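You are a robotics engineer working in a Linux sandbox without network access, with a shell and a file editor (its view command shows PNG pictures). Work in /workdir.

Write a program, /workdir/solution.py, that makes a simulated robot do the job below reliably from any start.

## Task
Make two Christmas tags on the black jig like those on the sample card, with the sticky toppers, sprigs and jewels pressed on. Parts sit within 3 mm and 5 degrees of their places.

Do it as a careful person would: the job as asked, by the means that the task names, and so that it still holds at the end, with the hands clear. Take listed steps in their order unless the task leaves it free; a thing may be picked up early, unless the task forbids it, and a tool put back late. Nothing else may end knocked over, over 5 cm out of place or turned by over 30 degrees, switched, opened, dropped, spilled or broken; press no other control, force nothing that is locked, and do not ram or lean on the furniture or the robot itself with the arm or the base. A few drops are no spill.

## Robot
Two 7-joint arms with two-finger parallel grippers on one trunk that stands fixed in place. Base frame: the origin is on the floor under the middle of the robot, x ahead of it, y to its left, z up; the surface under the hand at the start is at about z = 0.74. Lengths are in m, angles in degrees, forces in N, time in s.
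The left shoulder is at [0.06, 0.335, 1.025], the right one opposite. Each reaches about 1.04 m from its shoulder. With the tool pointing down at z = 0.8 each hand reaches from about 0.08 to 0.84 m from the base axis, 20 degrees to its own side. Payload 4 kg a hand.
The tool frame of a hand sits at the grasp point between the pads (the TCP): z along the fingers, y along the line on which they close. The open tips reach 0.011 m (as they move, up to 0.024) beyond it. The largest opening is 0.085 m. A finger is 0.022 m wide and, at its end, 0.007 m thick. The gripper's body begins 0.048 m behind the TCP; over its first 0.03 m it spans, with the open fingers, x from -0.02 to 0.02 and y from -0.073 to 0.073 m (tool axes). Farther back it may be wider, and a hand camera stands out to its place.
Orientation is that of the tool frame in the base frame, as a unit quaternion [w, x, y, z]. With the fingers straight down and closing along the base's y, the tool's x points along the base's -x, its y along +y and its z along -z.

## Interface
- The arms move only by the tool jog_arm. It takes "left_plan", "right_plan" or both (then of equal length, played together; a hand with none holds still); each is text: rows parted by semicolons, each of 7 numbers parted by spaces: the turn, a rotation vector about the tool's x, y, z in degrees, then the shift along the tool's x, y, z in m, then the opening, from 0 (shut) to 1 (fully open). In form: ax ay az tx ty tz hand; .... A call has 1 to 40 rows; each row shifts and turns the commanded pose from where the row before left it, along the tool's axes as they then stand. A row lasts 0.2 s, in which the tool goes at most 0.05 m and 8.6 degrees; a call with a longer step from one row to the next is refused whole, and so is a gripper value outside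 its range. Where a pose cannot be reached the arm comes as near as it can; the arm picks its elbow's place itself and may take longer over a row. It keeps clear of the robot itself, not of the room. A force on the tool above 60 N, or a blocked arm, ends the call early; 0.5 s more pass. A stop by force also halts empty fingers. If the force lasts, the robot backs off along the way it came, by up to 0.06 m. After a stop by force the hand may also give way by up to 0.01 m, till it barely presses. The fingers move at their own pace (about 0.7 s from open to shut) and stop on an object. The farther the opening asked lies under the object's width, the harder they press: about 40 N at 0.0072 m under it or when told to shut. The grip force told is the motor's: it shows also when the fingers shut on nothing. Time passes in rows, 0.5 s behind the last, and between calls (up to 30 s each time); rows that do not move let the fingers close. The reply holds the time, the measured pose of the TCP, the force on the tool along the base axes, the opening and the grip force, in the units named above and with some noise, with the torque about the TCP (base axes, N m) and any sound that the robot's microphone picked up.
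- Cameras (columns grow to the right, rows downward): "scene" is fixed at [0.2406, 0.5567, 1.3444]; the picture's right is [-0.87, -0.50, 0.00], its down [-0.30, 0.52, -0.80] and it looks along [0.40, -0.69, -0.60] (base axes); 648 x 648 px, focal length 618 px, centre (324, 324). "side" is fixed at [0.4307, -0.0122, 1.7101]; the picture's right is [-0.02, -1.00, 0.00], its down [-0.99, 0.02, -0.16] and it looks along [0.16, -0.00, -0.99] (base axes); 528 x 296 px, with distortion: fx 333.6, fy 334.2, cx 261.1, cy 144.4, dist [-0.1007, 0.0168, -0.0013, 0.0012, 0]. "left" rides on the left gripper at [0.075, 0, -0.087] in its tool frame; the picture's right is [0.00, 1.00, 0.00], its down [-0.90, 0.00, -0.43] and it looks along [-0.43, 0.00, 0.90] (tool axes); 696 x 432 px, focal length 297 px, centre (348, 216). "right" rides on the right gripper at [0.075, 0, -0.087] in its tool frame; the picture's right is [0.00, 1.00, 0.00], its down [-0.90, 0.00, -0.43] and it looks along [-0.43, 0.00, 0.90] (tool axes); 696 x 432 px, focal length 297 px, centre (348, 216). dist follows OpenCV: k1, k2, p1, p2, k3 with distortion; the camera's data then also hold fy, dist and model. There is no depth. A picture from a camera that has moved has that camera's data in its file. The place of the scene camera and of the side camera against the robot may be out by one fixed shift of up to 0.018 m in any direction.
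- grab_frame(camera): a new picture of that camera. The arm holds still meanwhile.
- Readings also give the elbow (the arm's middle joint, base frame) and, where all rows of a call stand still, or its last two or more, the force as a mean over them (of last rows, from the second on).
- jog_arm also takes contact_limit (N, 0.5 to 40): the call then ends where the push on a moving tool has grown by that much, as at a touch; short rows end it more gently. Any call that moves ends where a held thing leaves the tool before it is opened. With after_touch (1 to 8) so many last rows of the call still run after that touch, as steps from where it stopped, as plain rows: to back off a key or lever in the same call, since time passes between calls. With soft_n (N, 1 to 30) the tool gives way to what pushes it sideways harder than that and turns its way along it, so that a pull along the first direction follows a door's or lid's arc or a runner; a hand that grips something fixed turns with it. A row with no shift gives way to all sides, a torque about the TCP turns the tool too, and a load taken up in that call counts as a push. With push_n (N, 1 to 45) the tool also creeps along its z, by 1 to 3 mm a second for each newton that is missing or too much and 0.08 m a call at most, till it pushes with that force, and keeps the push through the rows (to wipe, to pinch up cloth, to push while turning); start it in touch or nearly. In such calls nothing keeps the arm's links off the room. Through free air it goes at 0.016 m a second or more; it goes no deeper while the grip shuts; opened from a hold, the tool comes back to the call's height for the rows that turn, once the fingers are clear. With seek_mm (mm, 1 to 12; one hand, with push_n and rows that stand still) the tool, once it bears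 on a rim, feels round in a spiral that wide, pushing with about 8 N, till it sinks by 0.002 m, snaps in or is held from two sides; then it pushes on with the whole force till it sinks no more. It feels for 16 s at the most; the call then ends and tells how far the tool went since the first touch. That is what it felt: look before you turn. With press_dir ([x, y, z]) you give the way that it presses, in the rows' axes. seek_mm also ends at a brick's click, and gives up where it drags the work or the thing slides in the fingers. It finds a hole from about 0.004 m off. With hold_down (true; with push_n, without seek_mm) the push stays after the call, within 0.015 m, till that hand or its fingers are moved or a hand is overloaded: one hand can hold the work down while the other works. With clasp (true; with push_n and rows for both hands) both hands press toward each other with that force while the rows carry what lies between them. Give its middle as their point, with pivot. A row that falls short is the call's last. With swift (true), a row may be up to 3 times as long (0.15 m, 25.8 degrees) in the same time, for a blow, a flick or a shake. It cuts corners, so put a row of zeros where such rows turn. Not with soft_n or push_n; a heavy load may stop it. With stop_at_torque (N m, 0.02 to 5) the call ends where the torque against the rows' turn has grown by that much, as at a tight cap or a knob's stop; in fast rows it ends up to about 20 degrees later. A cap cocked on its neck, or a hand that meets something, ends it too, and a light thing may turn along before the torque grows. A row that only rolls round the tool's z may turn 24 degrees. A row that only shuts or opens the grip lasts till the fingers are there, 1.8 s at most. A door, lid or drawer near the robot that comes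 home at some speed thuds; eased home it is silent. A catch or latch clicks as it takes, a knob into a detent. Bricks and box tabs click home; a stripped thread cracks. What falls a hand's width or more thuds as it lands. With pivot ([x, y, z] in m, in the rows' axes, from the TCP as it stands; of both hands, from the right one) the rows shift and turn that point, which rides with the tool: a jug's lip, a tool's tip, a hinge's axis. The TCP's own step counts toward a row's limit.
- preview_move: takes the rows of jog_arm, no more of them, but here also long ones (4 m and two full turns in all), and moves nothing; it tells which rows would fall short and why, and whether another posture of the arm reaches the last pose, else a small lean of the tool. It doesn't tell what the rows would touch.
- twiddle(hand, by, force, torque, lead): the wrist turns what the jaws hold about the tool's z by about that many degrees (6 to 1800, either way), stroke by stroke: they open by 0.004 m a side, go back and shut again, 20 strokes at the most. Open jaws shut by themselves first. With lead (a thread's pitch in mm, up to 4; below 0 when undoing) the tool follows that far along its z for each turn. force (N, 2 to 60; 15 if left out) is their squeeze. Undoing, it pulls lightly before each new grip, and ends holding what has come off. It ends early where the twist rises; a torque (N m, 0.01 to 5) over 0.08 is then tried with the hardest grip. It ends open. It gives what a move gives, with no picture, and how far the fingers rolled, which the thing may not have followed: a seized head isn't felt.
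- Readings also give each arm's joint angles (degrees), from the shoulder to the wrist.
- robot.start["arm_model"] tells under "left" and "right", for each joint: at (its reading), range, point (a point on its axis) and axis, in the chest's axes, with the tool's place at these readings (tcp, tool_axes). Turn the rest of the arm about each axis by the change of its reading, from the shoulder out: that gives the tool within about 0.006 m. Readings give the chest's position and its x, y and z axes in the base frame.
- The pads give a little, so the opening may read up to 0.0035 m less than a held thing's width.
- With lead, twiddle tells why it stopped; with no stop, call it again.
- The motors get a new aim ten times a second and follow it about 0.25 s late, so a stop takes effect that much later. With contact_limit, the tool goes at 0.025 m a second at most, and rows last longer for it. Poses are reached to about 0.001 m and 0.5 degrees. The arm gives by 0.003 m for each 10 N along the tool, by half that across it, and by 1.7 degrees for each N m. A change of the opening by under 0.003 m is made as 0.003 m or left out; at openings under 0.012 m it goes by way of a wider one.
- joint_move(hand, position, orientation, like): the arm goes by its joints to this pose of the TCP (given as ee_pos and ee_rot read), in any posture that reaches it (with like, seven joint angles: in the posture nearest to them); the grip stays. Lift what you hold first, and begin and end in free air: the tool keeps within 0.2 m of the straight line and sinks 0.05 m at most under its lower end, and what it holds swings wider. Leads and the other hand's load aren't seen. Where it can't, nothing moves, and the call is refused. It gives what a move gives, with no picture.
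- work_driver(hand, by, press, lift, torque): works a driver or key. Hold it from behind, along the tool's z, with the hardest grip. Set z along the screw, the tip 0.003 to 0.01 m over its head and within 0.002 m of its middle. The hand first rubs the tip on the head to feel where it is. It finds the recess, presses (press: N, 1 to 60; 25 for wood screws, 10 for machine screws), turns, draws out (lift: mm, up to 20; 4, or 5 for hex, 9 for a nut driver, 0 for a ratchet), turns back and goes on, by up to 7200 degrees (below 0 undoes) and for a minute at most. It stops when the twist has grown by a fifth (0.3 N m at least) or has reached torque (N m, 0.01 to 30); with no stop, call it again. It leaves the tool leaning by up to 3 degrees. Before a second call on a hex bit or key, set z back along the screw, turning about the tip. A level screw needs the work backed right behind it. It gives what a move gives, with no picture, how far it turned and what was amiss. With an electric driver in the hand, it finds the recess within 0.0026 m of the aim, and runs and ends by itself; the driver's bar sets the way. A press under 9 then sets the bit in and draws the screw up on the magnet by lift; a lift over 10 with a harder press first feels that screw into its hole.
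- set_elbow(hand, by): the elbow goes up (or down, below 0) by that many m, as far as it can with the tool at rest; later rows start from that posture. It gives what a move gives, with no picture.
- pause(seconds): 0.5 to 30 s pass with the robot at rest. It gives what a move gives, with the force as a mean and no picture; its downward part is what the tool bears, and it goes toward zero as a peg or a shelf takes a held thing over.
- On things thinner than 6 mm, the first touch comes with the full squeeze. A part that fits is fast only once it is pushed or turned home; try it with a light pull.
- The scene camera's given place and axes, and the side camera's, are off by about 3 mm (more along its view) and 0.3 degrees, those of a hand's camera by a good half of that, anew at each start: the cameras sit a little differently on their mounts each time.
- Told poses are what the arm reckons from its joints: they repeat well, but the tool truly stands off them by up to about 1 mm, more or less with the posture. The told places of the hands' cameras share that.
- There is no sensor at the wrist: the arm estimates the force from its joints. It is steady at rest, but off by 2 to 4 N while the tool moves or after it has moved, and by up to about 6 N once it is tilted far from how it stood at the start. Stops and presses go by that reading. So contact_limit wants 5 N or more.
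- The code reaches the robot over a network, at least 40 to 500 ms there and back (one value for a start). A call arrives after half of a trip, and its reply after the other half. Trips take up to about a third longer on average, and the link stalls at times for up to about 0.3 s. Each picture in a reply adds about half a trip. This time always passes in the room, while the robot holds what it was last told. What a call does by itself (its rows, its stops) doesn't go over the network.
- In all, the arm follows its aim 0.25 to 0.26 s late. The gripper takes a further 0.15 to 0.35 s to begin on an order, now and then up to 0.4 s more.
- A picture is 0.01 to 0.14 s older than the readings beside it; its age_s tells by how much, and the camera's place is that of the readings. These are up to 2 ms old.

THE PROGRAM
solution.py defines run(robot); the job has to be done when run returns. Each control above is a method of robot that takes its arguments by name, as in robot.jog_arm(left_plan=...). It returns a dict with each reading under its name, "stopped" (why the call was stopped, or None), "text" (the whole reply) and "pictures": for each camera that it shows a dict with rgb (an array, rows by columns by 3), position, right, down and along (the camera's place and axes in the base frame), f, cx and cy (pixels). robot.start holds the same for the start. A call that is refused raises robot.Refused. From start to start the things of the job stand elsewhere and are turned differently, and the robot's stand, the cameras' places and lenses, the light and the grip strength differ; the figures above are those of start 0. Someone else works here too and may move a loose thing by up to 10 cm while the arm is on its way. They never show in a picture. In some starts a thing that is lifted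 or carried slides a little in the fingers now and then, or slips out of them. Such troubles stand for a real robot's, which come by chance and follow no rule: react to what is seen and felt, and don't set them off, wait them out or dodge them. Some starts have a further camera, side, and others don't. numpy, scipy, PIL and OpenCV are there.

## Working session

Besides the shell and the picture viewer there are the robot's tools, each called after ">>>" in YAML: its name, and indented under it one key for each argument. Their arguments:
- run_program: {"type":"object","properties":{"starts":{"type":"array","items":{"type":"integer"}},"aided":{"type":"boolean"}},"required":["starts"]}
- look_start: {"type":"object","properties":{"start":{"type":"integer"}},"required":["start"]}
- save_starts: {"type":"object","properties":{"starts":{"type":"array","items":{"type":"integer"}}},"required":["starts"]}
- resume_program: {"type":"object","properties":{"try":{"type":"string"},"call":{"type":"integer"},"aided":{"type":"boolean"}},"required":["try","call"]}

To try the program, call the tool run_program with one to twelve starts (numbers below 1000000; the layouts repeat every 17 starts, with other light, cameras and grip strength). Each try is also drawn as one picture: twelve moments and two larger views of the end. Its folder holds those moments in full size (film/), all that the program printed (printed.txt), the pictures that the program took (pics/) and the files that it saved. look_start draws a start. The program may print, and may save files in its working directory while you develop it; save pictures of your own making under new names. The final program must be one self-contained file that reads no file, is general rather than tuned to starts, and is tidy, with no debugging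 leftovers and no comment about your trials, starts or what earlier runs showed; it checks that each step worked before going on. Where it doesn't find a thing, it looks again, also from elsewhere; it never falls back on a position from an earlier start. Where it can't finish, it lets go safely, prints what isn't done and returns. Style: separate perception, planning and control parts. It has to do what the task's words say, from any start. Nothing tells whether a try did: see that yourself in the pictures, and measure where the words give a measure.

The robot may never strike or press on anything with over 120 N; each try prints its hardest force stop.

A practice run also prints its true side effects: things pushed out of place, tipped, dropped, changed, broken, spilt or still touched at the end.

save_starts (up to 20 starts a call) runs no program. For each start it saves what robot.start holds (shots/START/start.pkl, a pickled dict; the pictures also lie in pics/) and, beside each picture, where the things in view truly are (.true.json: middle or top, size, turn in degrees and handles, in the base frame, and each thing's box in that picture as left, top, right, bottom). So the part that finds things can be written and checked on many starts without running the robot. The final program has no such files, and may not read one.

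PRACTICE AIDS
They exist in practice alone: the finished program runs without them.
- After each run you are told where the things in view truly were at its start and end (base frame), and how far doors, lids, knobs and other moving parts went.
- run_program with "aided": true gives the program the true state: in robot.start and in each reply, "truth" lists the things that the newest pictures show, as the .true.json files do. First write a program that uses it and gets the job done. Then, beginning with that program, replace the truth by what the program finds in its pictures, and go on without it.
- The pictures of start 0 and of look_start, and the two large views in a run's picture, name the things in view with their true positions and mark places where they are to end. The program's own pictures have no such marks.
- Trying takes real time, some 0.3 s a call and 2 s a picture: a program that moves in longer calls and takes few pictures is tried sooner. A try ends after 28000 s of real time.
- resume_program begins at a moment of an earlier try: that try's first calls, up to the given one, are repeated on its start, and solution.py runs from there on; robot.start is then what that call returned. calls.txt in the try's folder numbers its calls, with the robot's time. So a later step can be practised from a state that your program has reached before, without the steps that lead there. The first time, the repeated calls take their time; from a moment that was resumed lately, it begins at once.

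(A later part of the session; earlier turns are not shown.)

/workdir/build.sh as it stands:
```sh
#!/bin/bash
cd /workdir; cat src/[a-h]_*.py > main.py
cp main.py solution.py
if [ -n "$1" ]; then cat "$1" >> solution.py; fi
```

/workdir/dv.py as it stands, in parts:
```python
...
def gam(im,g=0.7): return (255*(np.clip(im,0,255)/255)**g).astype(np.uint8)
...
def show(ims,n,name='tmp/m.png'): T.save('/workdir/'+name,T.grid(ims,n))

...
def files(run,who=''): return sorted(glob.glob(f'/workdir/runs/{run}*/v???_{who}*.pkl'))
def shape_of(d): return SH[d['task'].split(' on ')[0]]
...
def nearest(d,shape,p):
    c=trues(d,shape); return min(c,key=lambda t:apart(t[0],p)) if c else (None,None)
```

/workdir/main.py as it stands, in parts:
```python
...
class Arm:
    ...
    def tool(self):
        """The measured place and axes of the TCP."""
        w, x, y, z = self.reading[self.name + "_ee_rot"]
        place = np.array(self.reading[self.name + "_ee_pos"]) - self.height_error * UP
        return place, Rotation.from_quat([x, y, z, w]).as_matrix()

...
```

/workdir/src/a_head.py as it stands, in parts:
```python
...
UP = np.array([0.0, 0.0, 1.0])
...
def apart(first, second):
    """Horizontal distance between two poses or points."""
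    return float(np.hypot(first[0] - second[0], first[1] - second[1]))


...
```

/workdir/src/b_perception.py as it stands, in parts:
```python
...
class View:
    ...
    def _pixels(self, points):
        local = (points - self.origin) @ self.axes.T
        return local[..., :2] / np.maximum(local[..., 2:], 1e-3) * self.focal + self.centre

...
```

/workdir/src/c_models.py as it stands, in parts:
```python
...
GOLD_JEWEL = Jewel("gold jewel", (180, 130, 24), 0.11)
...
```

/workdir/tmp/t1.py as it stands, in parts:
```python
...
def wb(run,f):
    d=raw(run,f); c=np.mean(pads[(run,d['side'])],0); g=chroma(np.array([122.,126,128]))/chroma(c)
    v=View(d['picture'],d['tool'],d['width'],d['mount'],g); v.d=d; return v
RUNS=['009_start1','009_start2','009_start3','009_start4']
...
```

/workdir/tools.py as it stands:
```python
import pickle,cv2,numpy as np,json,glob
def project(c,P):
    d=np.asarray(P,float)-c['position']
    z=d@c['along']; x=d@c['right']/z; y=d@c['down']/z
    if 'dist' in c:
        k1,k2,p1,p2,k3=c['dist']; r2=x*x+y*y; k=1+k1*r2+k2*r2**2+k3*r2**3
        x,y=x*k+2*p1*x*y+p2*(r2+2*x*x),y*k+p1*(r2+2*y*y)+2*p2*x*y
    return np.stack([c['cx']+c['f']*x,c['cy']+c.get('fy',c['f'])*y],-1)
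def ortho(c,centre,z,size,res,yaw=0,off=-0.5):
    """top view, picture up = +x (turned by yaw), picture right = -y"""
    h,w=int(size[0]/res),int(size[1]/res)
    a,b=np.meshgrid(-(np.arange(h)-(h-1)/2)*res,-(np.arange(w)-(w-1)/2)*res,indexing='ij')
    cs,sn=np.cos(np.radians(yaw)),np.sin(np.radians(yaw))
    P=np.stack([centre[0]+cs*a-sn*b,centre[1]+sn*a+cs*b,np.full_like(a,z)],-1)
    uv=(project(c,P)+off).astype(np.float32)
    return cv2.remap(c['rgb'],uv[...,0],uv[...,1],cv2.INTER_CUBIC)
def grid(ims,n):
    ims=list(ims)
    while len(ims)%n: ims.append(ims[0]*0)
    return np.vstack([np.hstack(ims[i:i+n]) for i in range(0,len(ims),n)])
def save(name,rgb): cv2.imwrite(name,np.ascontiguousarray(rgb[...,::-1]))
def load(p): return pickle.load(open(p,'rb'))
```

```bash
cd /workdir && cat src/f_job.py
```

```text
# --------------------------------------------------------------------------------------
# The job
# --------------------------------------------------------------------------------------

PRESS_FORCE = 25.0
TRIES = 7
APPROACHES = 6      # at most in one try
BENCH_DEPTH = 0.26  # beyond the jig's middle stand the leaflets
CARRY_HEIGHT = TABLE + 0.036
SEARCH_SPOTS = [(0.04, 0.19), (0.1, 0.27), (-0.04, 0.27), (0.04, 0.08), (-0.08, 0.12), (0.04, -0.05), (0.04, -0.19)]
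SAMPLE_TAGS = {RAINBOW_TAG: [0.006, 0.043, CARD_TOP, 0], BURGUNDY_TAG: [0.006, -0.043, CARD_TOP, 0]}
SAMPLE_STATIONS = [(180, 0, 0, 0.09), (0, 0.03, 0, 0.06), (0, 0, 0, 0.09), (180, 0, 0.04, 0.09), (0, 0, 0.04, 0.07),
                   (0, 0, -0.04, 0.07), (180, 0, -0.04, 0.09)]
NUDGES = MM * np.array([(0, 1), (0, -1), (1, 0), (-1, 0), (0, 0)])
LEVELS = TABLE + np.array([PEDESTAL_TOP, 11 * MM, 0])
LOOSE_SHAPES = list(dict.fromkeys(part.shape for part in TAGS + sum(TRIMMINGS.values(), [])))


@dataclass(eq=False)
class Task:
    """One part to put in its place: a tag on its pad, or a trimming on its tag."""
    part: Part
    base: "Task"                # the task of the tag under it; None for a tag
    place: np.ndarray           # in the frame of the tag, or of the jig
    sample: np.ndarray          # where its like lies on the sample card
    pose: np.ndarray = None     # where it lies, once it is in its place
    left_at: np.ndarray = None  # where a hand last had it
    snags: tuple = ()           # spots where the fingers could not go down beside it
    tries: int = 0
    pressed: bool = False
    done: bool = False

    def __str__(self):
        return self.part.shape.name + (f" on the {self.base}" if self.base else "")


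class Job:
    def __init__(self, robot):
        self.robot = robot
        self.arms = {side: Arm(robot, side) for side in (1, -1)}
        self.jig = self.card = None
        self.tasks = []
        self.board_yaw = {1: 0.0, -1: 0.0}

    def arm(self, side):
        """The arm of this side, with the other one out of its way."""
        self.arms[-side].park()
        return self.arms[side]

    def side_of(self, point):
        return 1 if point[1] > self.jig[1] else -1

    def target(self, task):
        return compose(task.base.pose if task.base else self.jig, task.place)

    # ---- Getting to know the bench ----

    def find_fixture(self, shape, spots):
        """Look down on spots in turn till the shape is seen."""
        for x, y in spots:
            arm = self.arm(1 if y > 0 else -1)
            view = arm.look_from(np.array([x, y, TABLE + 0.22, easy_yaw(arm.side, (x, y))]))
            found = search(shape, view, np.array([x + 0.05, y, TABLE, 0]), 0.22, np.radians(32))
            if found and found[0][1] > SURE:
                return found[0][0]
        raise Trouble(f"the {shape.name} was not found")

    def calibrate(self, arm):
        """Learn the arm's height error by touching a pad, and its camera's place and colour cast
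        from views of the jig with the hand turned different ways."""
        pad = compose(self.jig, [0, arm.side * PAD_OFFSET, PAD_TOP + tip_reach(0), 0])
        arm.travel(pad + [0, 0, 0.025, 0], 0)
        if not arm.feel_down(pad[2] - 0.02, step=4 * MM):
            raise Trouble("the jig was not felt")
        arm.rise_to(arm.pose[2] + 3 * MM)
        if not arm.feel_down(arm.pose[2] - 3 * MM - OVERSHOOT):
            raise Trouble("the jig was not felt")
        arm.set_height(arm.pose[2] - pad[2])

        rows, places, yaws = [], [], []
        for yaw in np.radians([0, 180, 90, 135, 45]):
            view = arm.look_from(self.jig + [0, 0, 0.125, arm.side * yaw])
            pose, _ = track(JIG, view, self.jig, reach=12 * MM, swing=np.radians(3))
            pose = refine(JIG, [view], pose, free_height=True)
            if JIG.quality(view, pose) > SURE:
                rows.append(np.c_[-view.tool[1], np.eye(3)[:, :2]])
                places.append(pose[:3] - TABLE * UP)
                yaws.append(pose[3])
            if len(rows) == 2:
                solution = np.linalg.lstsq(np.vstack(rows), np.concatenate(places), rcond=None)[0]
                arm.mount_error, arm.gains = solution[:3], colour_gains(view, pose)
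                self.jig = np.r_[solution[3:], TABLE, np.mean(yaws)]
                return
        raise Trouble("the jig was not seen clearly")

    def read_sample(self, tag):
        """Add the tasks for one tag, with the places that its trimmings have on the sample."""
        kinds = TRIMMINGS[tag.shape]
        guess = compose(self.card, SAMPLE_TAGS[tag.shape])
        arm, views = self.arm(self.side_of(guess)), []
        for yaw, dx, dy, z in SAMPLE_STATIONS:
            views.append(arm.look_from(np.r_[guess[:2] + [dx, dy], TABLE + z, np.radians(yaw)]))
            found = len(views) > 2 and read_trimmings(tag.shape, [part.shape for part in kinds], views, guess)
            if found:
                sample, poses = found
                base = Task(tag, None, np.array([0, arm.side * PAD_OFFSET, PAD_TOP, 0]), sample)
                self.tasks.append(base)
                self.tasks += [Task(part, base, relative(sample, pose), pose) for part, pose in zip(kinds, poses)]
                return
        raise Trouble(f"the sample of the {tag.shape.name} could not be read")

    def prepare(self):
        for arm in self.arms.values():
            arm.unfold()
        self.jig = self.find_fixture(JIG, [(0.55, -0.02), (0.5, 0.15), (0.5, -0.2), (0.65, 0.1), (0.4, -0.05)])
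        spots = self.jig[:2] + [(0.08, 0), (0.08, 0.08), (0.08, -0.08), (0, 0.2), (0, -0.2)]
        self.card = self.find_fixture(SAMPLE_CARD, spots)
        for tag in TAGS:
            self.calibrate(self.arm(self.side_of(compose(self.card, SAMPLE_TAGS[tag.shape]))))
            self.read_sample(tag)

    # ---- Finding a loose part ----

    def settled_things(self):
        """Shapes and poses of the sample's parts and of those in their places."""
        return [(task.part.shape, pose) for task in self.tasks for pose in (task.sample, task.pose) if pose is not None]

    def may_be_loose(self, shape, view, pose):
        """Whether a sighting is on the bench and not of a settled thing of this shape."""
        return relative(self.jig, pose)[0] < BENCH_DEPTH and all(
            apart(along_sight(view, shape, pose, place[2]), place) > 6 * MM
            for other, place in self.settled_things() if other is shape)

    def is_clear(self, pose):
        """Whether a pose lies outside all settled trimmings."""
        return not any(pose[2] < place[2] + 3 * MM and min(np.linalg.norm(footprints([(other, place)]) - pose[:2], axis=1)) < 2 * MM
                       for other, place in self.settled_things() if not other.is_large)

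    def is_raised(self, pose):
        """Whether a part at pose is on a pedestal."""
        off_jig = np.any(np.abs(relative(self.jig, pose)[:2]) > JIG.outline.max(axis=0))
        return off_jig and abs(pose[2] - LEVELS[0]) < 3 * MM

    def stations(self, task, side):
        """Hand poses to look for a part from, each with the radius to search."""
        if task.left_at is not None:
            for yaw in (0, np.pi / 2):
                yield np.r_[task.left_at[:2], TABLE + 0.11, yaw], 0.08
        for x, y in SEARCH_SPOTS:
            yield np.r_[compose(self.jig, [x, side * y, 0, 0])[:2], TABLE + 0.15, np.pi / 2], 0.2

    def sightings(self, task):
        """Yield (arm, view, pose) wherever the part seems to lie, looking from more and more places."""
        shape, side, tried = task.part.shape, self.side_of(self.target(task)), []
        for spot, radius in self.stations(task, side):
            arm = self.arm(side if abs(spot[1] - self.jig[1]) < 0.06 else self.side_of(spot))
            view = arm.look_from(spot * [1, 1, 1, arm.side])
            for levels, yaw_range, enough in ((LEVELS[:1], np.radians(24), SURE), (LEVELS, np.pi, LIKELY)):
                found = [item for z in levels
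                         for item in search(shape, view, np.r_[spot[:2], z, self.board_yaw[side]], radius, yaw_range, 8)
                         if item[1] > enough and self.may_be_loose(shape, view, item[0])]
                for pose, _ in sorted(found, key=lambda item: -item[1])[:2]:
                    if all(apart(along_sight(view, shape, pose, other[2]), other) > 8 * MM for other in tried):
                        tried.append(pose)
                        yield arm, view, pose

    def plan(self, arm, task, source, neighbours):
        """The best transfer that the arm can make, or None."""
        target = self.target(task)
        laid = [(other.part.shape, other.pose) for other in self.tasks if other.base and other.pose is not None]
        pins = [pin_footprints(compose(self.jig, [0, side * PAD_OFFSET, 0, 0])) for side in self.arms]
        fixed = np.vstack([footprints(laid), *pins])
        near_source = np.vstack([fixed, neighbours, *task.snags])
        refused = []
        for plan in plan_transfers(task.part, arm.side, source, target, near_source, fixed, self.is_raised(source)):
            ends = [compose(end, plan.grip.pose) for end in (source + [0, 0, 0, plan.spin], target)]
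            yaws = np.array([end[3] for end in ends])
            if any(np.abs(wrap(yaws - other)).max() < np.radians(10) for other in refused):
                continue
            if arm.can_reach([(end + [0, 0, z, 0], plan.grip.pitch) for end in ends for z in (0.02, 0, 0.02)]):
                return plan
            refused.append(yaws)
            if len(refused) > 12:
                break
        return None

    def approach(self, arm, task, view, guess):
        """Hover over a sighting and look again. Returns the part's pose and a plan, or None."""
        shape = task.part.shape
        neighbours = footprints((other, pose) for other in LOOSE_SHAPES
                                for pose, quality in search(other, view, np.r_[guess[:2], LEVELS[0], guess[3]], 0.09)
                                if quality > SURE and apart(pose, guess) > shape.radius / 2 + 6 * MM
                                and self.is_raised(pose))
        plan = self.plan(arm, task, guess, neighbours)
        if plan is None:
            return None
        sightings = []
        for go_there in (self.stand_aside, self.hover):
            go_there(arm, plan, guess)
            close = arm.look()
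            found = [item for z in LEVELS
                     for item in search(shape, close, along_sight(view, shape, guess, z), 10 * MM, np.radians(8), 1)]
            pose, quality = max(found, key=lambda item: item[1], default=(None, 0))
            if quality < LIKELY:
                return None
            sightings.append((close, pose))
        pose = triangulate(shape, sightings)
        qualities = [shape.quality(seen, pose) for seen, _ in sightings]
        if max(qualities) < SURE or min(qualities) < LIKELY or not TABLE - 4 * MM < pose[2] < LEVELS[0] + 9 * MM:
            return None
        if not self.may_be_loose(shape, close, pose) or not self.is_clear(pose):
            return None
        if self.is_raised(pose):
            pose = refine(shape, [close], along_sight(close, shape, pose, LEVELS[0]), 0.4 * MM)
        if not (self.is_raised(pose) and self.is_raised(guess)):
            plan = self.plan(arm, task, pose, neighbours)
        return plan and (pose, plan)

    def stand_aside(self, arm, plan, pose):
        """Go to where the part is seen from another angle than from right over it."""
        tcp = compose(np.r_[pose[:2], LEVELS[0] + 0.042, pose[3] + plan.spin], plan.grip.pose)
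        ways = [compose(tcp, [0, dy, 0, 0]) for dy in (-0.055, 0.055)]
        arm.travel(min(ways, key=lambda way: apart(way, SHOULDER * [1, arm.side, 1])), MAX_OPENING)

    def hover(self, arm, plan, pose):
        """Bring the opened fingers over a part, clear of anything on a pedestal."""
        tcp = compose(np.r_[pose[:2], LEVELS[0] + 0.02 + plan.grip.depth, pose[3] + plan.spin], plan.grip.pose)
        arm.opening = min(plan.grip.width + 2 * plan.gap, MAX_OPENING)
        if apart(tcp, arm.pose) > 5 * MM or abs(wrap(tcp[3] - arm.pose[3])) > np.radians(10):
            arm.move(*arm.route(tcp, plan.grip.pitch, tcp[2] + 0.02))
        else:
            arm.move((tcp, plan.grip.pitch))

    # ---- Handling a part ----

    def take(self, task):
        """Find the part and grip it. Returns the arm and the plan, with the grip as it came to be."""
        for arm, view, guess in itertools.islice(self.sightings(task), APPROACHES):
            found = self.approach(arm, task, view, guess)
            if found:
                break
        else:
            task.tries += 2
            raise Trouble("it was not found within reach")
        pose, plan = found
        grip, raised = plan.grip, self.is_raised(pose)
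        if raised and task.part.shape.symmetry == 1:
            self.board_yaw[arm.side] = pose[3]
        self.hover(arm, plan, pose)
        task.left_at = pose = pose + [0, 0, 0, plan.spin]
        tcp = compose(pose, grip.pose)
        arm.feel_down(tcp[2] + grip.depth + task.part.shape.height + 4 * MM, step=4 * MM)
        arm.settle(np.r_[tcp[:2], arm.pose[2], tcp[3]], 0.6 * MM)
        deepest = tcp[2] + grip.depth - task.part.sink
        if arm.feel_down(deepest - (0 if raised else OVERSHOOT), step=2 * MM) and arm.pose[2] > deepest:
            tips = arm.pose[2] - tcp[2] - grip.depth + tip_reach(grip.width) - tip_reach(arm.width)
            if tips > 2.2 * MM:
                task.snags += (finger_middles(arm.pose, arm.width),)
                raise Trouble("the fingers met something on the way down")
            if tips > -2 * MM:
                pose[2] += tips
        else:
            arm.settle(np.r_[tcp[:2], deepest, tcp[3]], 0.7 * MM)
        if not arm.grasp(grip.width):
            raise Trouble("the fingers did not close on it")
        grip.pose = relative(pose, arm.pose)
        return arm, plan

    def sight_in_hand(self, arm, shape, grip, floor):
        """The grip as it is seen to be now; as it was made, if the part can't be made out."""
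        gripped = compose(arm.pose, inverse(grip.pose))
        pose, quality = track_held(shape.in_hand, arm.look(), gripped, arm.pose[3], min(floor, gripped[2]))
        return Grip(relative(pose, arm.pose), grip.pitch, grip.width) if quality > LIKELY else grip

    def lay(self, arm, task, plan):
        """Carry the held part to its place, line it up by sight and set it down."""
        shape, nudges = task.part.shape, itertools.cycle(NUDGES)
        aim = target = compose(self.target(task), plan.offset)

        def stand_off(grip):
            """How high the part is held when the fingertips touch the tag."""
            return grip.depth if task.base else 0

        above = compose(target, plan.grip.pose) + [0, 0, stand_off(plan.grip) + 11 * MM, 0]
        carry = CARRY_HEIGHT + plan.grip.depth + plan.grip.pose[2]
        arm.move(*arm.route(above, plan.grip.pitch, carry), step=0.02)
        grip = self.sight_in_hand(arm, shape, plan.grip, target[2])
        for attempt in range(7):
            tcp = compose(aim, grip.pose) + [0, 0, stand_off(grip), 0]
            arm.settle(tcp + [0, 0, 8.5 * MM, 0])
            if task.base and not arm.feel_down(tcp[2] + 3 * MM, step=2 * MM):
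                arm.settle(np.r_[tcp[:2], arm.pose[2], tcp[3]])
            arm.feel_down(tcp[2] - OVERSHOOT)
            grip = self.sight_in_hand(arm, shape, plan.grip, target[2])
            error = relative(aim, compose(arm.pose, inverse(grip.pose)))
            if error[2] > stand_off(grip) + 2 * MM:
                aim = target + np.r_[turn(tcp[3]) @ [*next(nudges), 0], 0]
            elif not task.base or misfit(error) < (0.4 if attempt < 2 else 0.8):
                arm.release()
                return
            arm.rise_to(tcp[2] + 8.5 * MM)
        raise Trouble("it would not go down in its place")

    def press(self, task):
        """Press a trimming down with the shut fingertips."""
        arm, shape = self.arm(self.side_of(task.base.pose)), task.part.shape
        tcp = compose(task.pose, np.r_[shape.cover.mean(axis=0)[:2], shape.height + tip_reach(0), 0])
        tcp[3] = easy_yaw(arm.side, tcp)
        arm.travel(tcp + [0, 0, 6 * MM, 0], 0)
        if not arm.feel_down(tcp[2] - OVERSHOOT, step=2 * MM):
            raise Trouble("it was not felt in its place")
        force, z = arm.push(PRESS_FORCE, rows=8)
        task.pressed = True
        arm.set_opening(14 * MM)  # shut tips can catch in raised lettering
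        if force < 0.75 * PRESS_FORCE or abs(z - tcp[2]) > 2.5 * MM:
            raise Trouble("it could not be pressed flat")

    # ---- Checking ----

    def place_views(self, task):
        """Yield views of a task's place from different sides."""
        tag = task.base or task
        middle, arm = (self.target(tag) + self.target(task)) / 2, self.arm(self.side_of(self.target(tag)))
        for dy, yaw in ((0, 0), (0, np.pi / 2), (0.03, 0), (0, np.pi)):
            yield arm.look_from(np.r_[middle[:2] + [0.03 * np.cos(yaw), dy], TABLE + 0.085, arm.side * yaw])

    def seated_pose(self, tag, view):
        """The pose of a tag that is seen lying flat between its pins, or None."""
        shape, target = tag.part.shape, self.target(tag)
        pose, quality = track(shape, view, target, reach=3 * MM, swing=np.radians(3))
        free = refine(shape, [view], pose, 0.4 * MM, free_height=True)
        flat = quality > SURE and free[2] < target[2] + 1.7 * MM and misfit(relative(target, pose)) < 0.7
        return pose if flat else None

    def inspect(self, task):
        """Whether the part is seen in its place. Notes where it and its tag lie."""
        tag, errors, tag_seen = task.base or task, [], False
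        for view in self.place_views(task):
            pose = self.seated_pose(tag, view)
            if pose is None:
                continue
            tag.pose, tag_seen = pose, True
            if task is tag:
                return True
            pose, quality = track(task.part.shape, view, self.target(task))
            if quality > SURE:
                errors.append(relative(self.target(task), pose))
                if len(errors) > 1 or misfit(errors[0]) < 0.5:
                    break
        if not tag_seen:
            tag.pose, tag.done = None, False
            return False
        allowed = 1 if task.pressed or task.tries > 3 else 0.7
        if errors and misfit(np.mean(errors, axis=0)) < allowed:
            task.pose = compose(self.target(task), np.mean(errors, axis=0))
            return True
        if not task.pressed:
            task.pose = None
        return False

    # ---- The whole ----

    def attempt(self, task):
        """Bring a task from the state it is in to its end, checking each step."""
        if task.left_at is None or not self.inspect(task):
            if task.base and not task.base.done:
                raise Trouble("its tag is not on the pins")
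            if task.pressed:
                task.tries = TRIES
                raise Trouble("it is stuck on out of place")
            arm, plan = self.take(task)
            self.lay(arm, task, plan)
            task.left_at = arm.pose
            if not self.inspect(task):
                raise Trouble("it is not in its place")
        if task.base:
            self.press(task)
            if not self.inspect(task):
                raise Trouble("it is not in its place after the press")
        task.done = True

    def let_go(self, task):
        """Put back what a hand still holds, and lift the hands clear."""
        for arm in self.arms.values():
            if arm.held_width is not None:
                for step in (arm.carry_back, arm.set_down):
                    with suppress(Trouble, self.robot.Refused):
                        if arm.holding():
                            step()
                task.left_at = arm.pose
                arm.release()
            arm.rise_to(arm.CLEAR_HEIGHT)

    def next_task(self):
        waiting = [task for task in self.tasks
                   if not task.done and task.tries < TRIES and (task.base is None or task.base.done)]
        return min(waiting, key=lambda task: task.part.step, default=None)

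    def work(self):
        self.prepare()
        for task in iter(self.next_task, None):
            task.tries += 1
            try:
                self.attempt(task)
            except (Trouble, self.robot.Refused) as trouble:
                print(f"{task}: {trouble}")
                self.let_go(task)
        for arm in self.arms.values():
            arm.park()

    def run(self):
        try:
            self.work()
        except (Trouble, self.robot.Refused) as trouble:
            print(f"Stopped: {trouble}")
        missing = [str(task) for task in self.tasks if not task.done]
        if sum(task.base is None for task in self.tasks) < len(TAGS):
            print("Not done: both tags")
        else:
            print("Not done: " + ", ".join(missing) if missing else "Both tags are made.")


def run(robot):
    Job(robot).run()
```

```bash
cd /workdir && cat dev.py dv.py tmp/t2.py tmp/x1.py; ls runs shots tmp
```

```text
# ======== development logging (not part of the final program) ========
import pickle, time as _time
def _f(p): return None if p is None else '(%.1f %.1f %.1f %.1f)' % (*(np.array(p[:3]) * 1e3), np.degrees(wrap(p[3])))
_STATE = {'n': 0, 'truth': None, 'tag': '', 'calls': 0, 'arms': {}}
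_NAMES = {'berry sprig': 'berry', 'fir sprig': 'fir sprig', 'white topper': 'white joy', 'gold topper': 'gold joy', 'silver jewel': 'silver jewel', 'gold jewel': 'gold jewel', 'rainbow tag': 'thick rainbow', 'burgundy tag': 'thick burgundy'}
def _true(shape, pose):
    c = [t for t in _STATE['truth'] or [] if _NAMES.get(shape.name, '#') in t['name']]
    return min(c, key=lambda t: apart(t['centre'], pose)) if c else None
def _truth(shape, pose):
    t = _true(shape, pose)
    return 'TRUE %d %d z%d yaw %d tilt %s' % (round(t['centre'][0]*1e3), round(t['centre'][1]*1e3), round(t['foot_top_z'][0]*1e3), t['yaw'] + 90, t['tilt']) if t else ''
class _Robot:
    def __init__(s, r): s._r = r; s.start = r.start; s.Refused = r.Refused
    def __getattr__(s, k):
        f = getattr(s._r, k)
        def g(**a):
            r = f(**a)
            _STATE['calls'] += 1
            h = 'left' if 'left_plan' in a or a.get('hand') == 'left' else 'right'
            if k in ('jog_arm', 'joint_move'):
                rows = a.get(h + '_plan', '').split(';')
                tot = np.array([[float(x) for x in row.split()] for row in rows]).sum(0)[3:6] * 1e3 if k == 'jog_arm' else np.zeros(3)
                with open('log.txt', 'a') as o: print(_STATE['calls'], r['clock'], h, len(rows), 'G' if 'contact_limit' in a else '-', tot.round(1).tolist(), r[h + '_ee_pos'], 'F', r[h + '_wrist_force'], 'w', r[h + '_grip_width'], r[h + '_grip_force'], (r['stopped'] or '')[:90], file=o)
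            if k == 'grab_frame': _STATE['truth'] = r.get('truth')
            elif k == 'preview_move':
                if 'fall short' in r['text']: print('      preview:', r['text'][:160].replace('\n', ' '))
            elif r.get('stopped') and 'as much as was asked' not in r['stopped']: print('      STOP call %d t=%s' % (_STATE['calls'], r['clock']), r[h + '_ee_pos'], r['stopped'][:100])
            return r
        return g
def _wrap(cls, name, after):
    f = getattr(cls, name)
    def g(self, *a, **k):
        r = f(self, *a, **k); after(self, r, *a, **k); return r
    setattr(cls, name, g)
def _look2(self):
    picture = dict(self.robot.grab_frame(camera=self.name)["pictures"][self.name])
    picture["position"] = np.array(picture["position"]) - self.height_error * UP
    import inspect as _i
    who = [f.function for f in _i.stack()[1:3] if f.function not in ('look_from',)][0]
    _STATE['n'] += 1
    small = dict(picture); small['rgb'] = cv2.imencode('.png', picture['rgb'])[1]
    pickle.dump(dict(picture=small, tool=self.tool, width=self.width, mount=self.mount_error, gains=self.gains, truth=_STATE['truth'], who=who, task=_STATE['tag'], side=self.side, call=_STATE['calls']), open('v%03d_%s.pkl' % (_STATE['n'], who), 'wb'))
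    return View(picture, self.tool, self.width, self.mount_error, self.gains)
Arm.look = _look2
_wrap(Job, 'find_fixture', lambda s, r, sh, sp: print(sh.name, _f(r)))
_wrap(Job, 'calibrate', lambda s, r, a: print('calib', a.name, 'h %.1f' % (a.height_error * 1e3), 'mount', (a.mount_error * 1e3).round(1), 'gains', a.gains.round(2), 'jig', _f(s.jig), 't', a.reading['clock']))
_wrap(Job, 'read_sample', lambda s, r, t: print('sample v%d' % _STATE['n'], ' '.join('%s(%.1f %.1f %.1f)' % (k.part.shape.name[:6], *k.place[:2] * 1e3, np.degrees(k.place[3])) for k in s.tasks if k.base and k.base.part is t)))
_wrap(Job, 'approach', lambda s, r, a, t, v, g: print('   approach v%d' % _STATE['n'], _f(g), '->', r and '%s grip %s pitch %.0f spin %.0f off %.1f gap %.1f' % (_f(r[0]), _f(r[1].grip.pose), np.degrees(r[1].grip.pitch), np.degrees(r[1].spin), np.hypot(*r[1].offset[:2]) * 1e3, r[1].gap * 1e3), _truth(t.part.shape, g)))
_wrap(Arm, 'grasp', lambda s, r, w: print('   grasp', r, 'call', _STATE['calls'], 'want %.1f got %.1f force %s' % (w * 1e3, s.width * 1e3, s.reading[s.name + '_grip_force']), 'at', _f(s.pose)))
_wrap(Arm, 'push', lambda s, r, *a, **k: print('   push %.1f N z %.1f' % (r[0], r[1] * 1e3), _f(s.pose)))
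_wrap(Job, 'inspect', lambda s, r, t: print('   inspect', r, 'call', _STATE['calls']) if not r else None)
_track, _tri, _held = track, triangulate, track_held
def track(shape, view, guess, **k):
    p, q = _track(shape, view, guess, **k)
    extra = ' freez %.1f' % ((refine(shape, [view], p, 0.4 * MM, free_height=True)[2] - p[2]) * 1e3) if isinstance(shape, Tag) else ''
    print('      track v%d' % _STATE['n'], shape.name, 'rel', _f(relative(guess, p)), 'abs', _f(p), 'q %.2f' % q + extra, _truth(shape, p))
    return p, q
def track_held(shape, view, gripped, yaw, floor):
    p, q = _held(shape, view, gripped, yaw, floor)
    print('      held v%d' % _STATE['n'], 'slide', _f(relative(np.r_[gripped[:3], yaw], p + [0, 0, 0, yaw - gripped[3]])), 'abs', _f(p), 'q %.2f' % q, _truth(shape, p))
    return p, q
def triangulate(shape, s):
    p = _tri(shape, s); print('      tri', _f(p), 'q', ['%.2f' % shape.quality(v, p) for v, _ in s]); return p
_feel = Arm.feel_down
def _feel2(self, z, **k):
    r = _feel(self, z, **k)
    if r: print('      touch (to %.1f)' % (z * 1e3), _f(self.pose), self.reading[self.name + '_wrist_force'])
    return r
Arm.feel_down = _feel2
_co = Job.attempt
def _co2(self, task):
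    _STATE['tag'] = str(task); print('==', task, 'try', task.tries, _f(self.target(task)), 't', max(a.reading['clock'] for a in self.arms.values()), 'cpu %.0f' % _time.process_time(), 'call', _STATE['calls']); _co(self, task)
Job.attempt = _co2
def run(robot):
    job = Job(_Robot(robot)); job.run()
    pickle.dump([(str(t), t.place, t.pose) for t in job.tasks], open('tasks.pkl', 'wb'))
import sys,glob,pickle; sys.path.insert(0,'/workdir')
from main import *
import tools as T
def raw(run,n):
    f=glob.glob(f'/workdir/runs/{run}*/v{n:03d}_*.pkl')[0] if isinstance(n,int) else n
    d=pickle.load(open(f,'rb')); d['picture']['rgb']=cv2.imdecode(d['picture']['rgb'],1); return d
def view(run,n,mount=None):
    d=raw(run,n); v=View(d['picture'],d['tool'],d['width'],d['mount'] if mount is None else mount,d.get('gains',np.ones(3))); v.d=d; return v
def fmt(p): return '(%.1f %.1f %.1f %.1f)'%(*(np.array(p[:3])*1e3),np.degrees(p[3]))
def gam(im,g=0.7): return (255*(np.clip(im,0,255)/255)**g).astype(np.uint8)
def crop(v,c,z,r=0.02,n=300):
    t=np.linspace(r,-r,n); x,y=np.meshgrid(c[0]+t,c[1]+t,indexing='ij')
    rgb,seen=v.read(np.dstack([x,y,np.full_like(x,z)])); rgb=gam(rgb); rgb[~seen]//=2; return np.ascontiguousarray(rgb)
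def show(ims,n,name='tmp/m.png'): T.save('/workdir/'+name,T.grid(ims,n))

NAMES={'berry sprig': 'berry', 'fir sprig': 'fir sprig', 'white topper': 'white joy', 'gold topper': 'gold joy', 'silver jewel': 'silver jewel', 'gold jewel': 'gold jewel', 'rainbow tag': 'thick rainbow', 'burgundy tag': 'thick burgundy'}
SH={s.name:s for s in LOOSE_SHAPES}
def files(run,who=''): return sorted(glob.glob(f'/workdir/runs/{run}*/v???_{who}*.pkl'))
def shape_of(d): return SH[d['task'].split(' on ')[0]]
def trues(d,shape):
    return [(np.r_[t['centre'][:2],t['centre'][2]-shape.height/2,np.radians(t['yaw']+90)],t) for t in d['truth'] or [] if NAMES[shape.name] in t['name']]
def nearest(d,shape,p):
    c=trues(d,shape); return min(c,key=lambda t:apart(t[0],p)) if c else (None,None)
import sys; sys.path.insert(0,'/workdir/tmp')
from t1 import *
for run in RUNS:
    for f in files(run,'sight_in')[:26]:
        v=wb(run,f); d=v.d; sh=shape_of(d); p,t=nearest(d,sh,v.tool[0])
        if t is None or apart(p,v.tool[0])>0.03: continue
        yaw=Arm._stance(v.tool)[0][3]; p[2]=t['foot_top_z'][0]
        row=[]
        for up,dx in ((0,0),(3,0),(0,3),(0,-3)):
            g=p+np.r_[turn(yaw)@[dx*MM,0,up*MM],0]; t0=time.time()
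            r,q=track_held(sh.in_hand,v,g,yaw,p[2]-0.008)
            e=turn(-yaw)@(r-p)[:3]*1e3; row.append('(%4.1f %4.1f %4.1f q%.2f)'%(*e,q))
        print(run[-1],f.split('/v')[-1][:3],sh.name[:9].ljust(9),*row,'%.1fs'%(time.time()-t0),t['tilt'] or '')

def _f(p): return '(%.1f %.1f %.1f %.1f)' % (*(np.array(p[:3]) * 1e3), np.degrees(wrap(p[3])))
def run(robot):
    arm = Arm.__new__(Arm); arm.robot=robot; arm.side=-1; arm.name='right'; arm.height_error=0.0; arm.mount_error=np.zeros(3); arm.opening=MAX_OPENING; arm.held_width=None
    arm.reading = robot.pause(seconds=0.5); arm.aim = arm.tool
    def state():
        t = {t['name']: t for t in robot.grab_frame(camera='right')['truth']}; a = t.get('gold joy topper'); b=t.get('thick burgundy tag')
        return (a['centre'][:2], a['foot_top_z'], a['tilt'], b and b['centre'][:2]) if a else None
    def stuck(s): return s and (s[1][1]>.7645 or s[2]>0)
    def go(p):
        for i in range(3):
            a=arm._stance(arm.aim)[0]; e=p-arm.pose
            if abs(e[:3]).max()<.0006: break
            arm._play(arm._path([(a+e,0)]*2,.004))
    cases=[(0,0,0,18)]*4+[(0,-.5,0,18),(-2,0,0,18)]*2+[(0,0,0,10)]*4+[(dx,dy,yaw,25) for dx,dy,yaw in [(4,0,0),(6,0,0),(8,0,0),(4,-3,0),(6,-3,0),(8,-3,0),(4,3,0),(6,3,0),(8,3,0),(4,0,-90),(6,-3,-90),(8,-3,-90),(2,-3,-90),(4,0,-45),(6,-3,-45),(-14,12,0),(-12,-5,0),(12,-14,0)]]
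    for k,(dx,dy,yaw,force) in enumerate(cases):
        tcp = np.array([.5727+dx*MM,-.1665+dy*MM,.7872,np.radians(yaw)])
        arm.opening=0
        if k==0: arm.travel(tcp+[0,0,.004,0],0)
        else: arm.move((tcp+[0,0,.004,0],0))
        arm.feel_down(tcp[2]-.006,step=.002); z0=arm.pose.copy()
        arm.reading = robot.jog_arm(**arm._plan([arm.aim]*10), push_n=force)
        F=arm.reading['right_wrist_force']; z1=arm.pose.copy()
        arm.aim=(arm.tool[0]-F[2]*.0005*UP,arm.aim[1])
        arm._play(arm._path([(z1+[0,0,.002,0],0)]*2,.003)); za=arm.pose[2]
        go(z1+[0,0,.003,0])
        s=state()
        print(k,dx,dy,yaw,force,_f(z1),F,'z %.1f %.1f'%(za*1e3,arm.pose[2]*1e3),s,'STUCK' if stuck(s) else '')
        if stuck(s):
            arm.reading=robot.pause(seconds=3); s=state(); print('   waited',s)
            for o in (.004,.008,.014,.022):
                if not stuck(s): break
                arm.set_opening(o); s=state(); print('   opened',o,arm.width,s,arm.reading['right_wrist_force'])
            if stuck(s): break
            arm.set_opening(0)
runs:
002_start0
003_start0
004_start11
005_start11
006_start11
007_start0
008_start0
009_start1
009_start2
009_start3
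009_start4
010_start4
011_start4

shots:
0
1
10
11
12
13
14
15
16
2
3
4
5
6
7
8
9

tmp:
c1.py
c2.py
c3.py
c4.py
c5.py
c6.py
fitdraw.py
g1.py
h1.py
h2.py
jigm.py
l1.py
m.png
m2.png
pads.pkl
parts.py
plan.py
plan2.py
prof.py
s1.py
s10.py
s2.py
s3.py
s4.py
s5.pkl
s5.py
s6.py
s7.pkl
s7.py
s8.py
s9.py
silver_rows.pkl
sj.py
src_v1
t1.py
t2.py
tagb.png
tagr.png
v11.pkl
views11.pkl
x1.py
```

```bash
cd /workdir && cat tmp/t1.py | head -30; cat > tmp/t3.py <<'E'
import sys; sys.path.insert(0,'/workdir/tmp')
from t1 import *
ims=[]
for run in RUNS:
    for f in files(run,'sight_in'):
        v=wb(run,f); d=v.d; sh=shape_of(d)
        if sh is not GOLD_JEWEL: continue
        p,t=nearest(d,sh,v.tool[0])
        if t is None or apart(p,v.tool[0])>0.03: continue
        p[2]=t['foot_top_z'][0]
        c=v._pixels(p[:3]+0.004*UP).round().astype(int)
        im=gam(v.image[c[1]-35:c[1]+35,c[0]-35:c[0]+35,:3]); im=cv2.resize(im,(210,210),interpolation=cv2.INTER_CUBIC)
        cv2.putText(im,run[-1]+' '+f.split('/v')[-1][:3],(2,14),0,0.5,(255,255,255))
        ims.append(im)
print(len(ims)); show(ims[:30],6)
E
./py tmp/t3.py
```

```text
from dv import *
import time
pads=pickle.load(open('tmp/pads.pkl','rb'))
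def wb(run,f):
    d=raw(run,f); c=np.mean(pads[(run,d['side'])],0); g=chroma(np.array([122.,126,128]))/chroma(c)
    v=View(d['picture'],d['tool'],d['width'],d['mount'],g); v.d=d; return v
RUNS=['009_start1','009_start2','009_start3','009_start4']
if __name__=='__main__':
  for run in RUNS:
    jig,card=pads[run]
    fs=files(run,'read_sample')
    for tag,side in ((BURGUNDY_TAG,-1),(RAINBOW_TAG,1)):
        vs=[v for v in (wb(run,f) for f in fs) if v.d['side']==side]
        r=read_trimmings(tag,[p.shape for p in TRIMMINGS[tag]],vs,compose(card,SAMPLE_TAGS[tag]))
        print(run,len(vs),r and [fmt(relative(r[0],p)) for p in r[1]], r and side>0 and ['%.2f'%SILVER_JEWEL.quality(v,r[1][-1]) for v in vs])
    out=[]
    for f in files(run,'inspect')[:30]:
        v=wb(run,f); d=v.d; tag=SH[d['task'].split(' on the ')[-1]]
        tgt=compose(jig,[0,PAD_OFFSET*(1 if tag is RAINBOW_TAG else -1),PAD_TOP,0])
        p,q=track(tag,v,tgt,reach=3*MM,swing=np.radians(3)); fr=refine(tag,[v],p,0.4*MM,free_height=True)
        t=nearest(d,tag,tgt)[1]
        out.append('%.2f/%.1f%s'%(q,(fr[2]-p[2])*1e3,'' if t and t['tilt']==0 and t['foot_top_z'][0]==0.756 else '!'))
    print(' '.join(out))
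11
```

View /workdir/tmp/m.png

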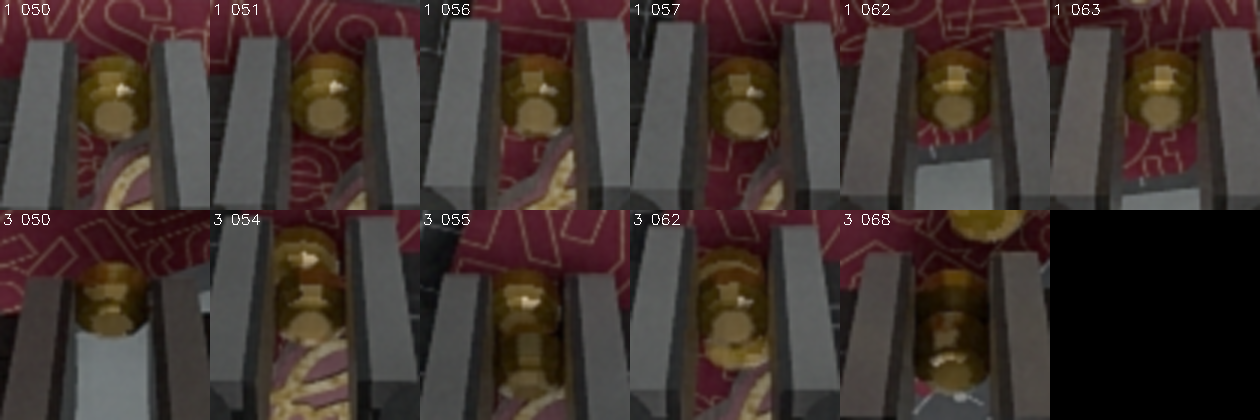

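```bash
cd /workdir && sed -i 's/target\[2\] + 1.7 \* MM/target[2] + 1.9 * MM/' src/f_job.py && ./build.sh dev.py && ./py -c "import main" && echo ok
```

```text
ok
```

>>> run_program:
  starts: [1,3]
  aided: true

```text
start 1: the program ran to its end; ended at 2187 s after 1059 calls; force stops 0; side effects: joy stone c is still touched; picture: runs/012_start1/film.png
truly, at the start (base frame, m): thick rainbow tag middle [0.689, 0.242, 0.763], turned -90.0 degrees; white joy topper middle [0.539, 0.209, 0.765], turned -90.0 degrees; fir sprig middle [0.724, 0.171, 0.765], turned -90.0 degrees; berry sprig middle [0.669, 0.17, 0.765], turned -90.0 degrees; silver jewel middle [0.614, 0.169, 0.765], turned -90.0 degrees; thick burgundy tag middle [0.719, -0.196, 0.763], turned -81.0 degrees; gold joy topper middle [0.565, -0.188, 0.765], turned -81.0 degrees; gold jewel middle [0.741, -0.118, 0.765], turned -81.0 degrees; gold jewel middle [0.687, -0.127, 0.765], turned -81.0 degrees; gold jewel middle [0.633, -0.136, 0.765], turned -81.0 degrees; rainbow trimmings board middle [0.624, 0.209, 0.751], turned -90.0 degrees; burgundy trimmings board middle [0.649, -0.174, 0.751], turned -81.0 degrees; letter s block middle [0.595, -0.29, 0.752], turned -85.0 degrees; red album page middle [0.609, 0.38, 0.757], turned -90.0 degrees; letter r block middle [0.595, -0.355, 0.752], turned -88.0 degrees; letter x block middle [0.675, -0.29, 0.752], turned -93.0 degrees
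truly, at the end (base frame, m): thick rainbow tag middle [0.625, 0.069, 0.757], turned -90.0 degrees; white joy topper middle [0.379, 0.31, 0.742], turned -94.0 degrees; fir sprig middle [0.656, 0.072, 0.761], turned -83.0 degrees; berry sprig middle [0.584, 0.077, 0.761], turned -91.0 degrees; silver jewel middle [0.593, 0.049, 0.761], turned -122.0 degrees; thick burgundy tag middle [0.62, -0.027, 0.76], turned -102.0 degrees; gold joy topper middle [0.634, -0.001, 0.764], turned -121.0 degrees; gold jewel middle [0.589, -0.039, 0.762], turned -105.0 degrees; gold jewel middle [0.582, -0.012, 0.762], turned -100.0 degrees; gold jewel middle [0.447, -0.346, 0.986], turned -135.0 degrees; letter r block middle [0.595, -0.355, 0.752], turned -88.0 degrees; red album page middle [0.609, 0.38, 0.757], turned -90.0 degrees; letter s block middle [0.595, -0.29, 0.752], turned -85.0 degrees; red wedge middle [0.675, -0.355, 0.75], turned -90.0 degrees; type holder middle [0.655, -0.48, 0.748], turned -90.0 degrees; letter x block middle [0.675, -0.29, 0.752], turned -93.0 degrees
.3) (625.6 68.2 773.4 0.3) [0.6, -0.4, 1.0]
      held v238 slide (-0.8 1.0 0.0 0.3) abs (624.4 68.6 760.1 0.7) q 0.91 TRUE 626 67 z756 yaw 0 tilt 2
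      touch (to 763.3) (625.6 68.9 773.3 0.0) [0.1, -1.4, 0.4]
      held v239 slide (0.3 0.2 -2.0 0.2) abs (625.5 68.6 758.0 0.3) q 0.97 TRUE 626 68 z756 yaw 0 tilt 2
      track v240 rainbow tag rel (1.0 -0.6 0.0 -0.2) abs (625.6 68.4 756.0 0.1) q 0.98 freez 1.0 TRUE 626 68 z756 yaw 0 tilt 0
== silver jewel on the rainbow tag try 5 (594.9 50.4 758.0 0.1) t 2138.4 cpu 1027 call 1032
      track v241 rainbow tag rel (1.0 -0.4 0.0 -0.1) abs (625.6 68.6 756.0 0.1) q 0.99 freez 1.0 TRUE 626 68 z756 yaw 0 tilt 0
      track v241 silver jewel rel (-1.4 -1.5 0.0 0.0) abs (593.5 49.0 758.0 0.1) q 0.82 TRUE 594 49 z758 yaw -32 tilt 0
      track v242 rainbow tag rel (1.4 -0.3 0.0 -0.2) abs (625.9 68.7 756.0 0.0) q 0.99 freez 0.5 TRUE 626 68 z756 yaw 0 tilt 0
      track v242 silver jewel rel (-0.8 -1.3 0.0 0.0) abs (594.4 49.4 758.0 0.0) q 1.00 TRUE 594 49 z758 yaw -32 tilt 0
      touch (to 782.5) (594.2 48.6 792.9 -0.1) [1.3, -0.9, 1.0]
   push 17.8 N z 791.2 (594.0 50.8 794.4 0.0)
silver jewel on the rainbow tag: it could not be pressed flat
== silver jewel on the rainbow tag try 6 (595.2 50.7 758.0 0.0) t 2158.0 cpu 1028 call 1043
      track v243 rainbow tag rel (0.2 0.3 0.0 -0.1) abs (624.8 69.3 756.0 0.1) q 0.98 freez 1.0 TRUE 625 69 z756 yaw 0 tilt 0
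      track v243 silver jewel rel (-1.4 -1.4 0.0 0.0) abs (592.7 49.9 758.0 0.1) q 0.91 TRUE 593 49 z758 yaw -32 tilt 0
      track v244 rainbow tag rel (0.4 0.4 0.0 -0.3) abs (625.0 69.4 756.0 -0.1) q 0.99 freez 0.6 TRUE 625 69 z756 yaw 0 tilt 0
      track v244 silver jewel rel (-1.0 -1.4 0.0 0.0) abs (593.2 50.0 758.0 -0.1) q 1.00 TRUE 593 49 z758 yaw -32 tilt 0
      touch (to 782.5) (593.3 51.2 788.1 0.0) [0.4, -1.2, 0.7]
   push 19.5 N z 787.6 (592.5 52.6 790.1 -0.0)
      track v245 rainbow tag rel (-0.2 0.4 0.0 -0.2) abs (624.4 69.4 756.0 0.1) q 0.98 freez 1.0 TRUE 625 69 z756 yaw 0 tilt 0
      track v245 silver jewel rel (-1.3 -1.5 0.0 0.0) abs (592.3 49.9 758.0 0.1) q 0.91 TRUE 593 49 z758 yaw -32 tilt 0
      track v246 rainbow tag rel (0.3 0.6 0.0 -0.4) abs (624.9 69.6 756.0 -0.1) q 0.99 freez 0.3 TRUE 625 69 z756 yaw 0 tilt 0
      track v246 silver jewel rel (-0.9 -1.6 0.0 0.0) abs (593.2 50.1 758.0 -0.1) q 1.00 TRUE 593 49 z758 yaw -32 tilt 0
Not done: gold topper on the burgundy tag, gold jewel on the burgundy tag, white topper on the rainbow tag

start 3: the program ran to its end; ended at 2061 s after 824 calls; force stops 0; side effects: joy stone s is still touched; joy stone c is still touched; picture: runs/012_start3/film.png
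truly, at the start (base frame, m): thick rainbow tag middle [0.726, 0.254, 0.763], turned -86.0 degrees; white joy topper middle [0.579, 0.211, 0.765], turned -86.0 degrees; fir sprig middle [0.766, 0.184, 0.765], turned -86.0 degrees; berry sprig middle [0.711, 0.18, 0.765], turned -86.0 degrees; silver jewel middle [0.656, 0.176, 0.765], turned -86.0 degrees; thick burgundy tag middle [0.793, -0.191, 0.763], turned -85.0 degrees; gold joy topper middle [0.641, -0.172, 0.765], turned -85.0 degrees; gold jewel middle [0.822, -0.116, 0.765], turned -85.0 degrees; gold jewel middle [0.767, -0.121, 0.765], turned -85.0 degrees; gold jewel middle [0.712, -0.126, 0.765], turned -85.0 degrees; letter s block middle [0.595, -0.29, 0.752], turned -85.0 degrees; letter x block middle [0.675, -0.29, 0.752], turned -93.0 degrees; letter r block middle [0.595, -0.355, 0.752], turned -88.0 degrees; burgundy trimmings board middle [0.726, -0.164, 0.751], turned -85.0 degrees; red wedge middle [0.675, -0.355, 0.75], turned -90.0 degrees; rainbow trimmings board middle [0.664, 0.217, 0.751], turned -86.0 degrees
truly, at the end (base frame, m): thick rainbow tag middle [0.626, 0.069, 0.757], turned -90.0 degrees; white joy topper middle [0.622, 0.07, 0.76], turned -91.0 degrees; fir sprig middle [0.657, 0.072, 0.761], turned -82.0 degrees; berry sprig middle [0.578, 0.236, 0.756], turned 166.0 degrees; silver jewel middle [0.392, 0.414, 0.986], turned -46.0 degrees; thick burgundy tag middle [0.625, -0.018, 0.757], turned -90.0 degrees; gold joy topper middle [0.845, -0.099, 0.758], turned 86.0 degrees; gold jewel middle [0.827, -0.114, 0.77], turned -87.0 degrees; gold jewel middle [0.596, -0.036, 0.761], turned -88.0 degrees; gold jewel middle [0.391, -0.413, 0.988], turned -131.0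 degrees; letter r block middle [0.595, -0.355, 0.752], turned -88.0 degrees; red album page middle [0.609, 0.38, 0.757], turned -90.0 degrees; letter s block middle [0.595, -0.29, 0.752], turned -85.0 degrees; red wedge middle [0.675, -0.355, 0.75], turned -90.0 degrees; type holder middle [0.655, -0.48, 0.748], turned -90.0 degrees; gold album cover middle [0.695, 0.38, 0.757], turned -90.0 degrees
7.8 (595.9 52.7 791.0 -0.1)
silver jewel on the rainbow tag: it could not be pressed flat
== silver jewel on the rainbow tag try 3 (594.7 51.0 758.0 0.1) t 2011.2 cpu 1051 call 797
      track v199 rainbow tag rel (0.9 1.0 0.0 -0.2) abs (625.3 69.4 756.0 -0.1) q 0.97 freez 0.8 TRUE 626 69 z756 yaw 0 tilt 0
      track v199 silver jewel rel (-0.1 -0.4 0.0 0.0) abs (594.5 50.8 758.0 -0.1) q 1.00 TRUE 595 51 z758 yaw 3 tilt 0
      touch (to 782.5) (595.0 51.6 788.4 -0.2) [-2.0, -1.0, -3.0]
   push 18.0 N z 787.9 (595.1 51.7 790.9 -0.2)
silver jewel on the rainbow tag: it could not be pressed flat
== silver jewel on the rainbow tag try 4 (594.6 51.2 758.0 -0.1) t 2026.4 cpu 1051 call 806
      track v200 rainbow tag rel (0.9 0.9 0.0 -0.1) abs (625.3 69.3 756.0 0.0) q 0.97 freez 0.6 TRUE 626 69 z756 yaw 0 tilt 0
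      track v200 silver jewel rel (-0.2 -0.2 0.0 0.0) abs (594.5 50.8 758.0 0.0) q 1.00 TRUE 595 51 z758 yaw 3 tilt 0
      touch (to 782.5) (594.9 51.2 788.3 0.2) [-2.0, -0.6, -4.4]
   push 15.7 N z 787.8 (594.6 51.3 790.7 0.2)
silver jewel on the rainbow tag: it could not be pressed flat
== silver jewel on the rainbow tag try 5 (594.7 51.1 758.0 0.0) t 2041.8 cpu 1051 call 815
      track v201 rainbow tag rel (0.7 0.7 0.0 -0.1) abs (625.1 69.1 756.0 0.1) q 0.97 freez 0.7 TRUE 626 69 z756 yaw 0 tilt 0
      track v201 silver jewel rel (5.6 -5.7 0.0 0.0) abs (600.0 45.2 758.0 0.1) q 0.06 TRUE 640 104 z807 yaw 3 tilt 6
      track v202 rainbow tag rel (0.5 0.6 0.0 -0.1) abs (624.9 68.9 756.0 0.0) q 0.99 freez 0.5 TRUE 626 69 z756 yaw 0 tilt 0
      track v202 silver jewel rel (2.4 -7.4 0.0 0.0) abs (596.6 43.3 758.0 0.0) q 0.03 TRUE 566 60 z807 yaw 94 tilt 5
      track v203 rainbow tag rel (0.7 0.9 0.0 -0.0) abs (625.1 69.3 756.0 0.1) q 0.97 freez 0.6 TRUE 626 69 z756 yaw 0 tilt 0
      track v203 silver jewel rel (1.2 -4.5 0.0 0.0) abs (595.7 46.5 758.0 0.1) q 0.03 TRUE 640 134 z806 yaw 3 tilt 5
      track v204 rainbow tag rel (1.1 0.6 0.0 -0.1) abs (625.5 68.9 756.0 0.1) q 0.96 freez 0.9 TRUE 626 69 z756 yaw 0 tilt 0
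      track v204 silver jewel rel (3.1 -5.1 0.0 0.0) abs (597.9 45.6 758.0 0.1) q 0.02 TRUE 579 16 z807 yaw 183 tilt 6
   inspect False call 823
silver jewel on the rainbow tag: it is stuck on out of place
Not done: gold topper on the burgundy tag, gold jewel on the burgundy tag, gold jewel on the burgundy tag, berry sprig on the rainbow tag, fir sprig on the rainbow tag, white topper on the rainbow tag, silver jewel on the rainbow tag
```

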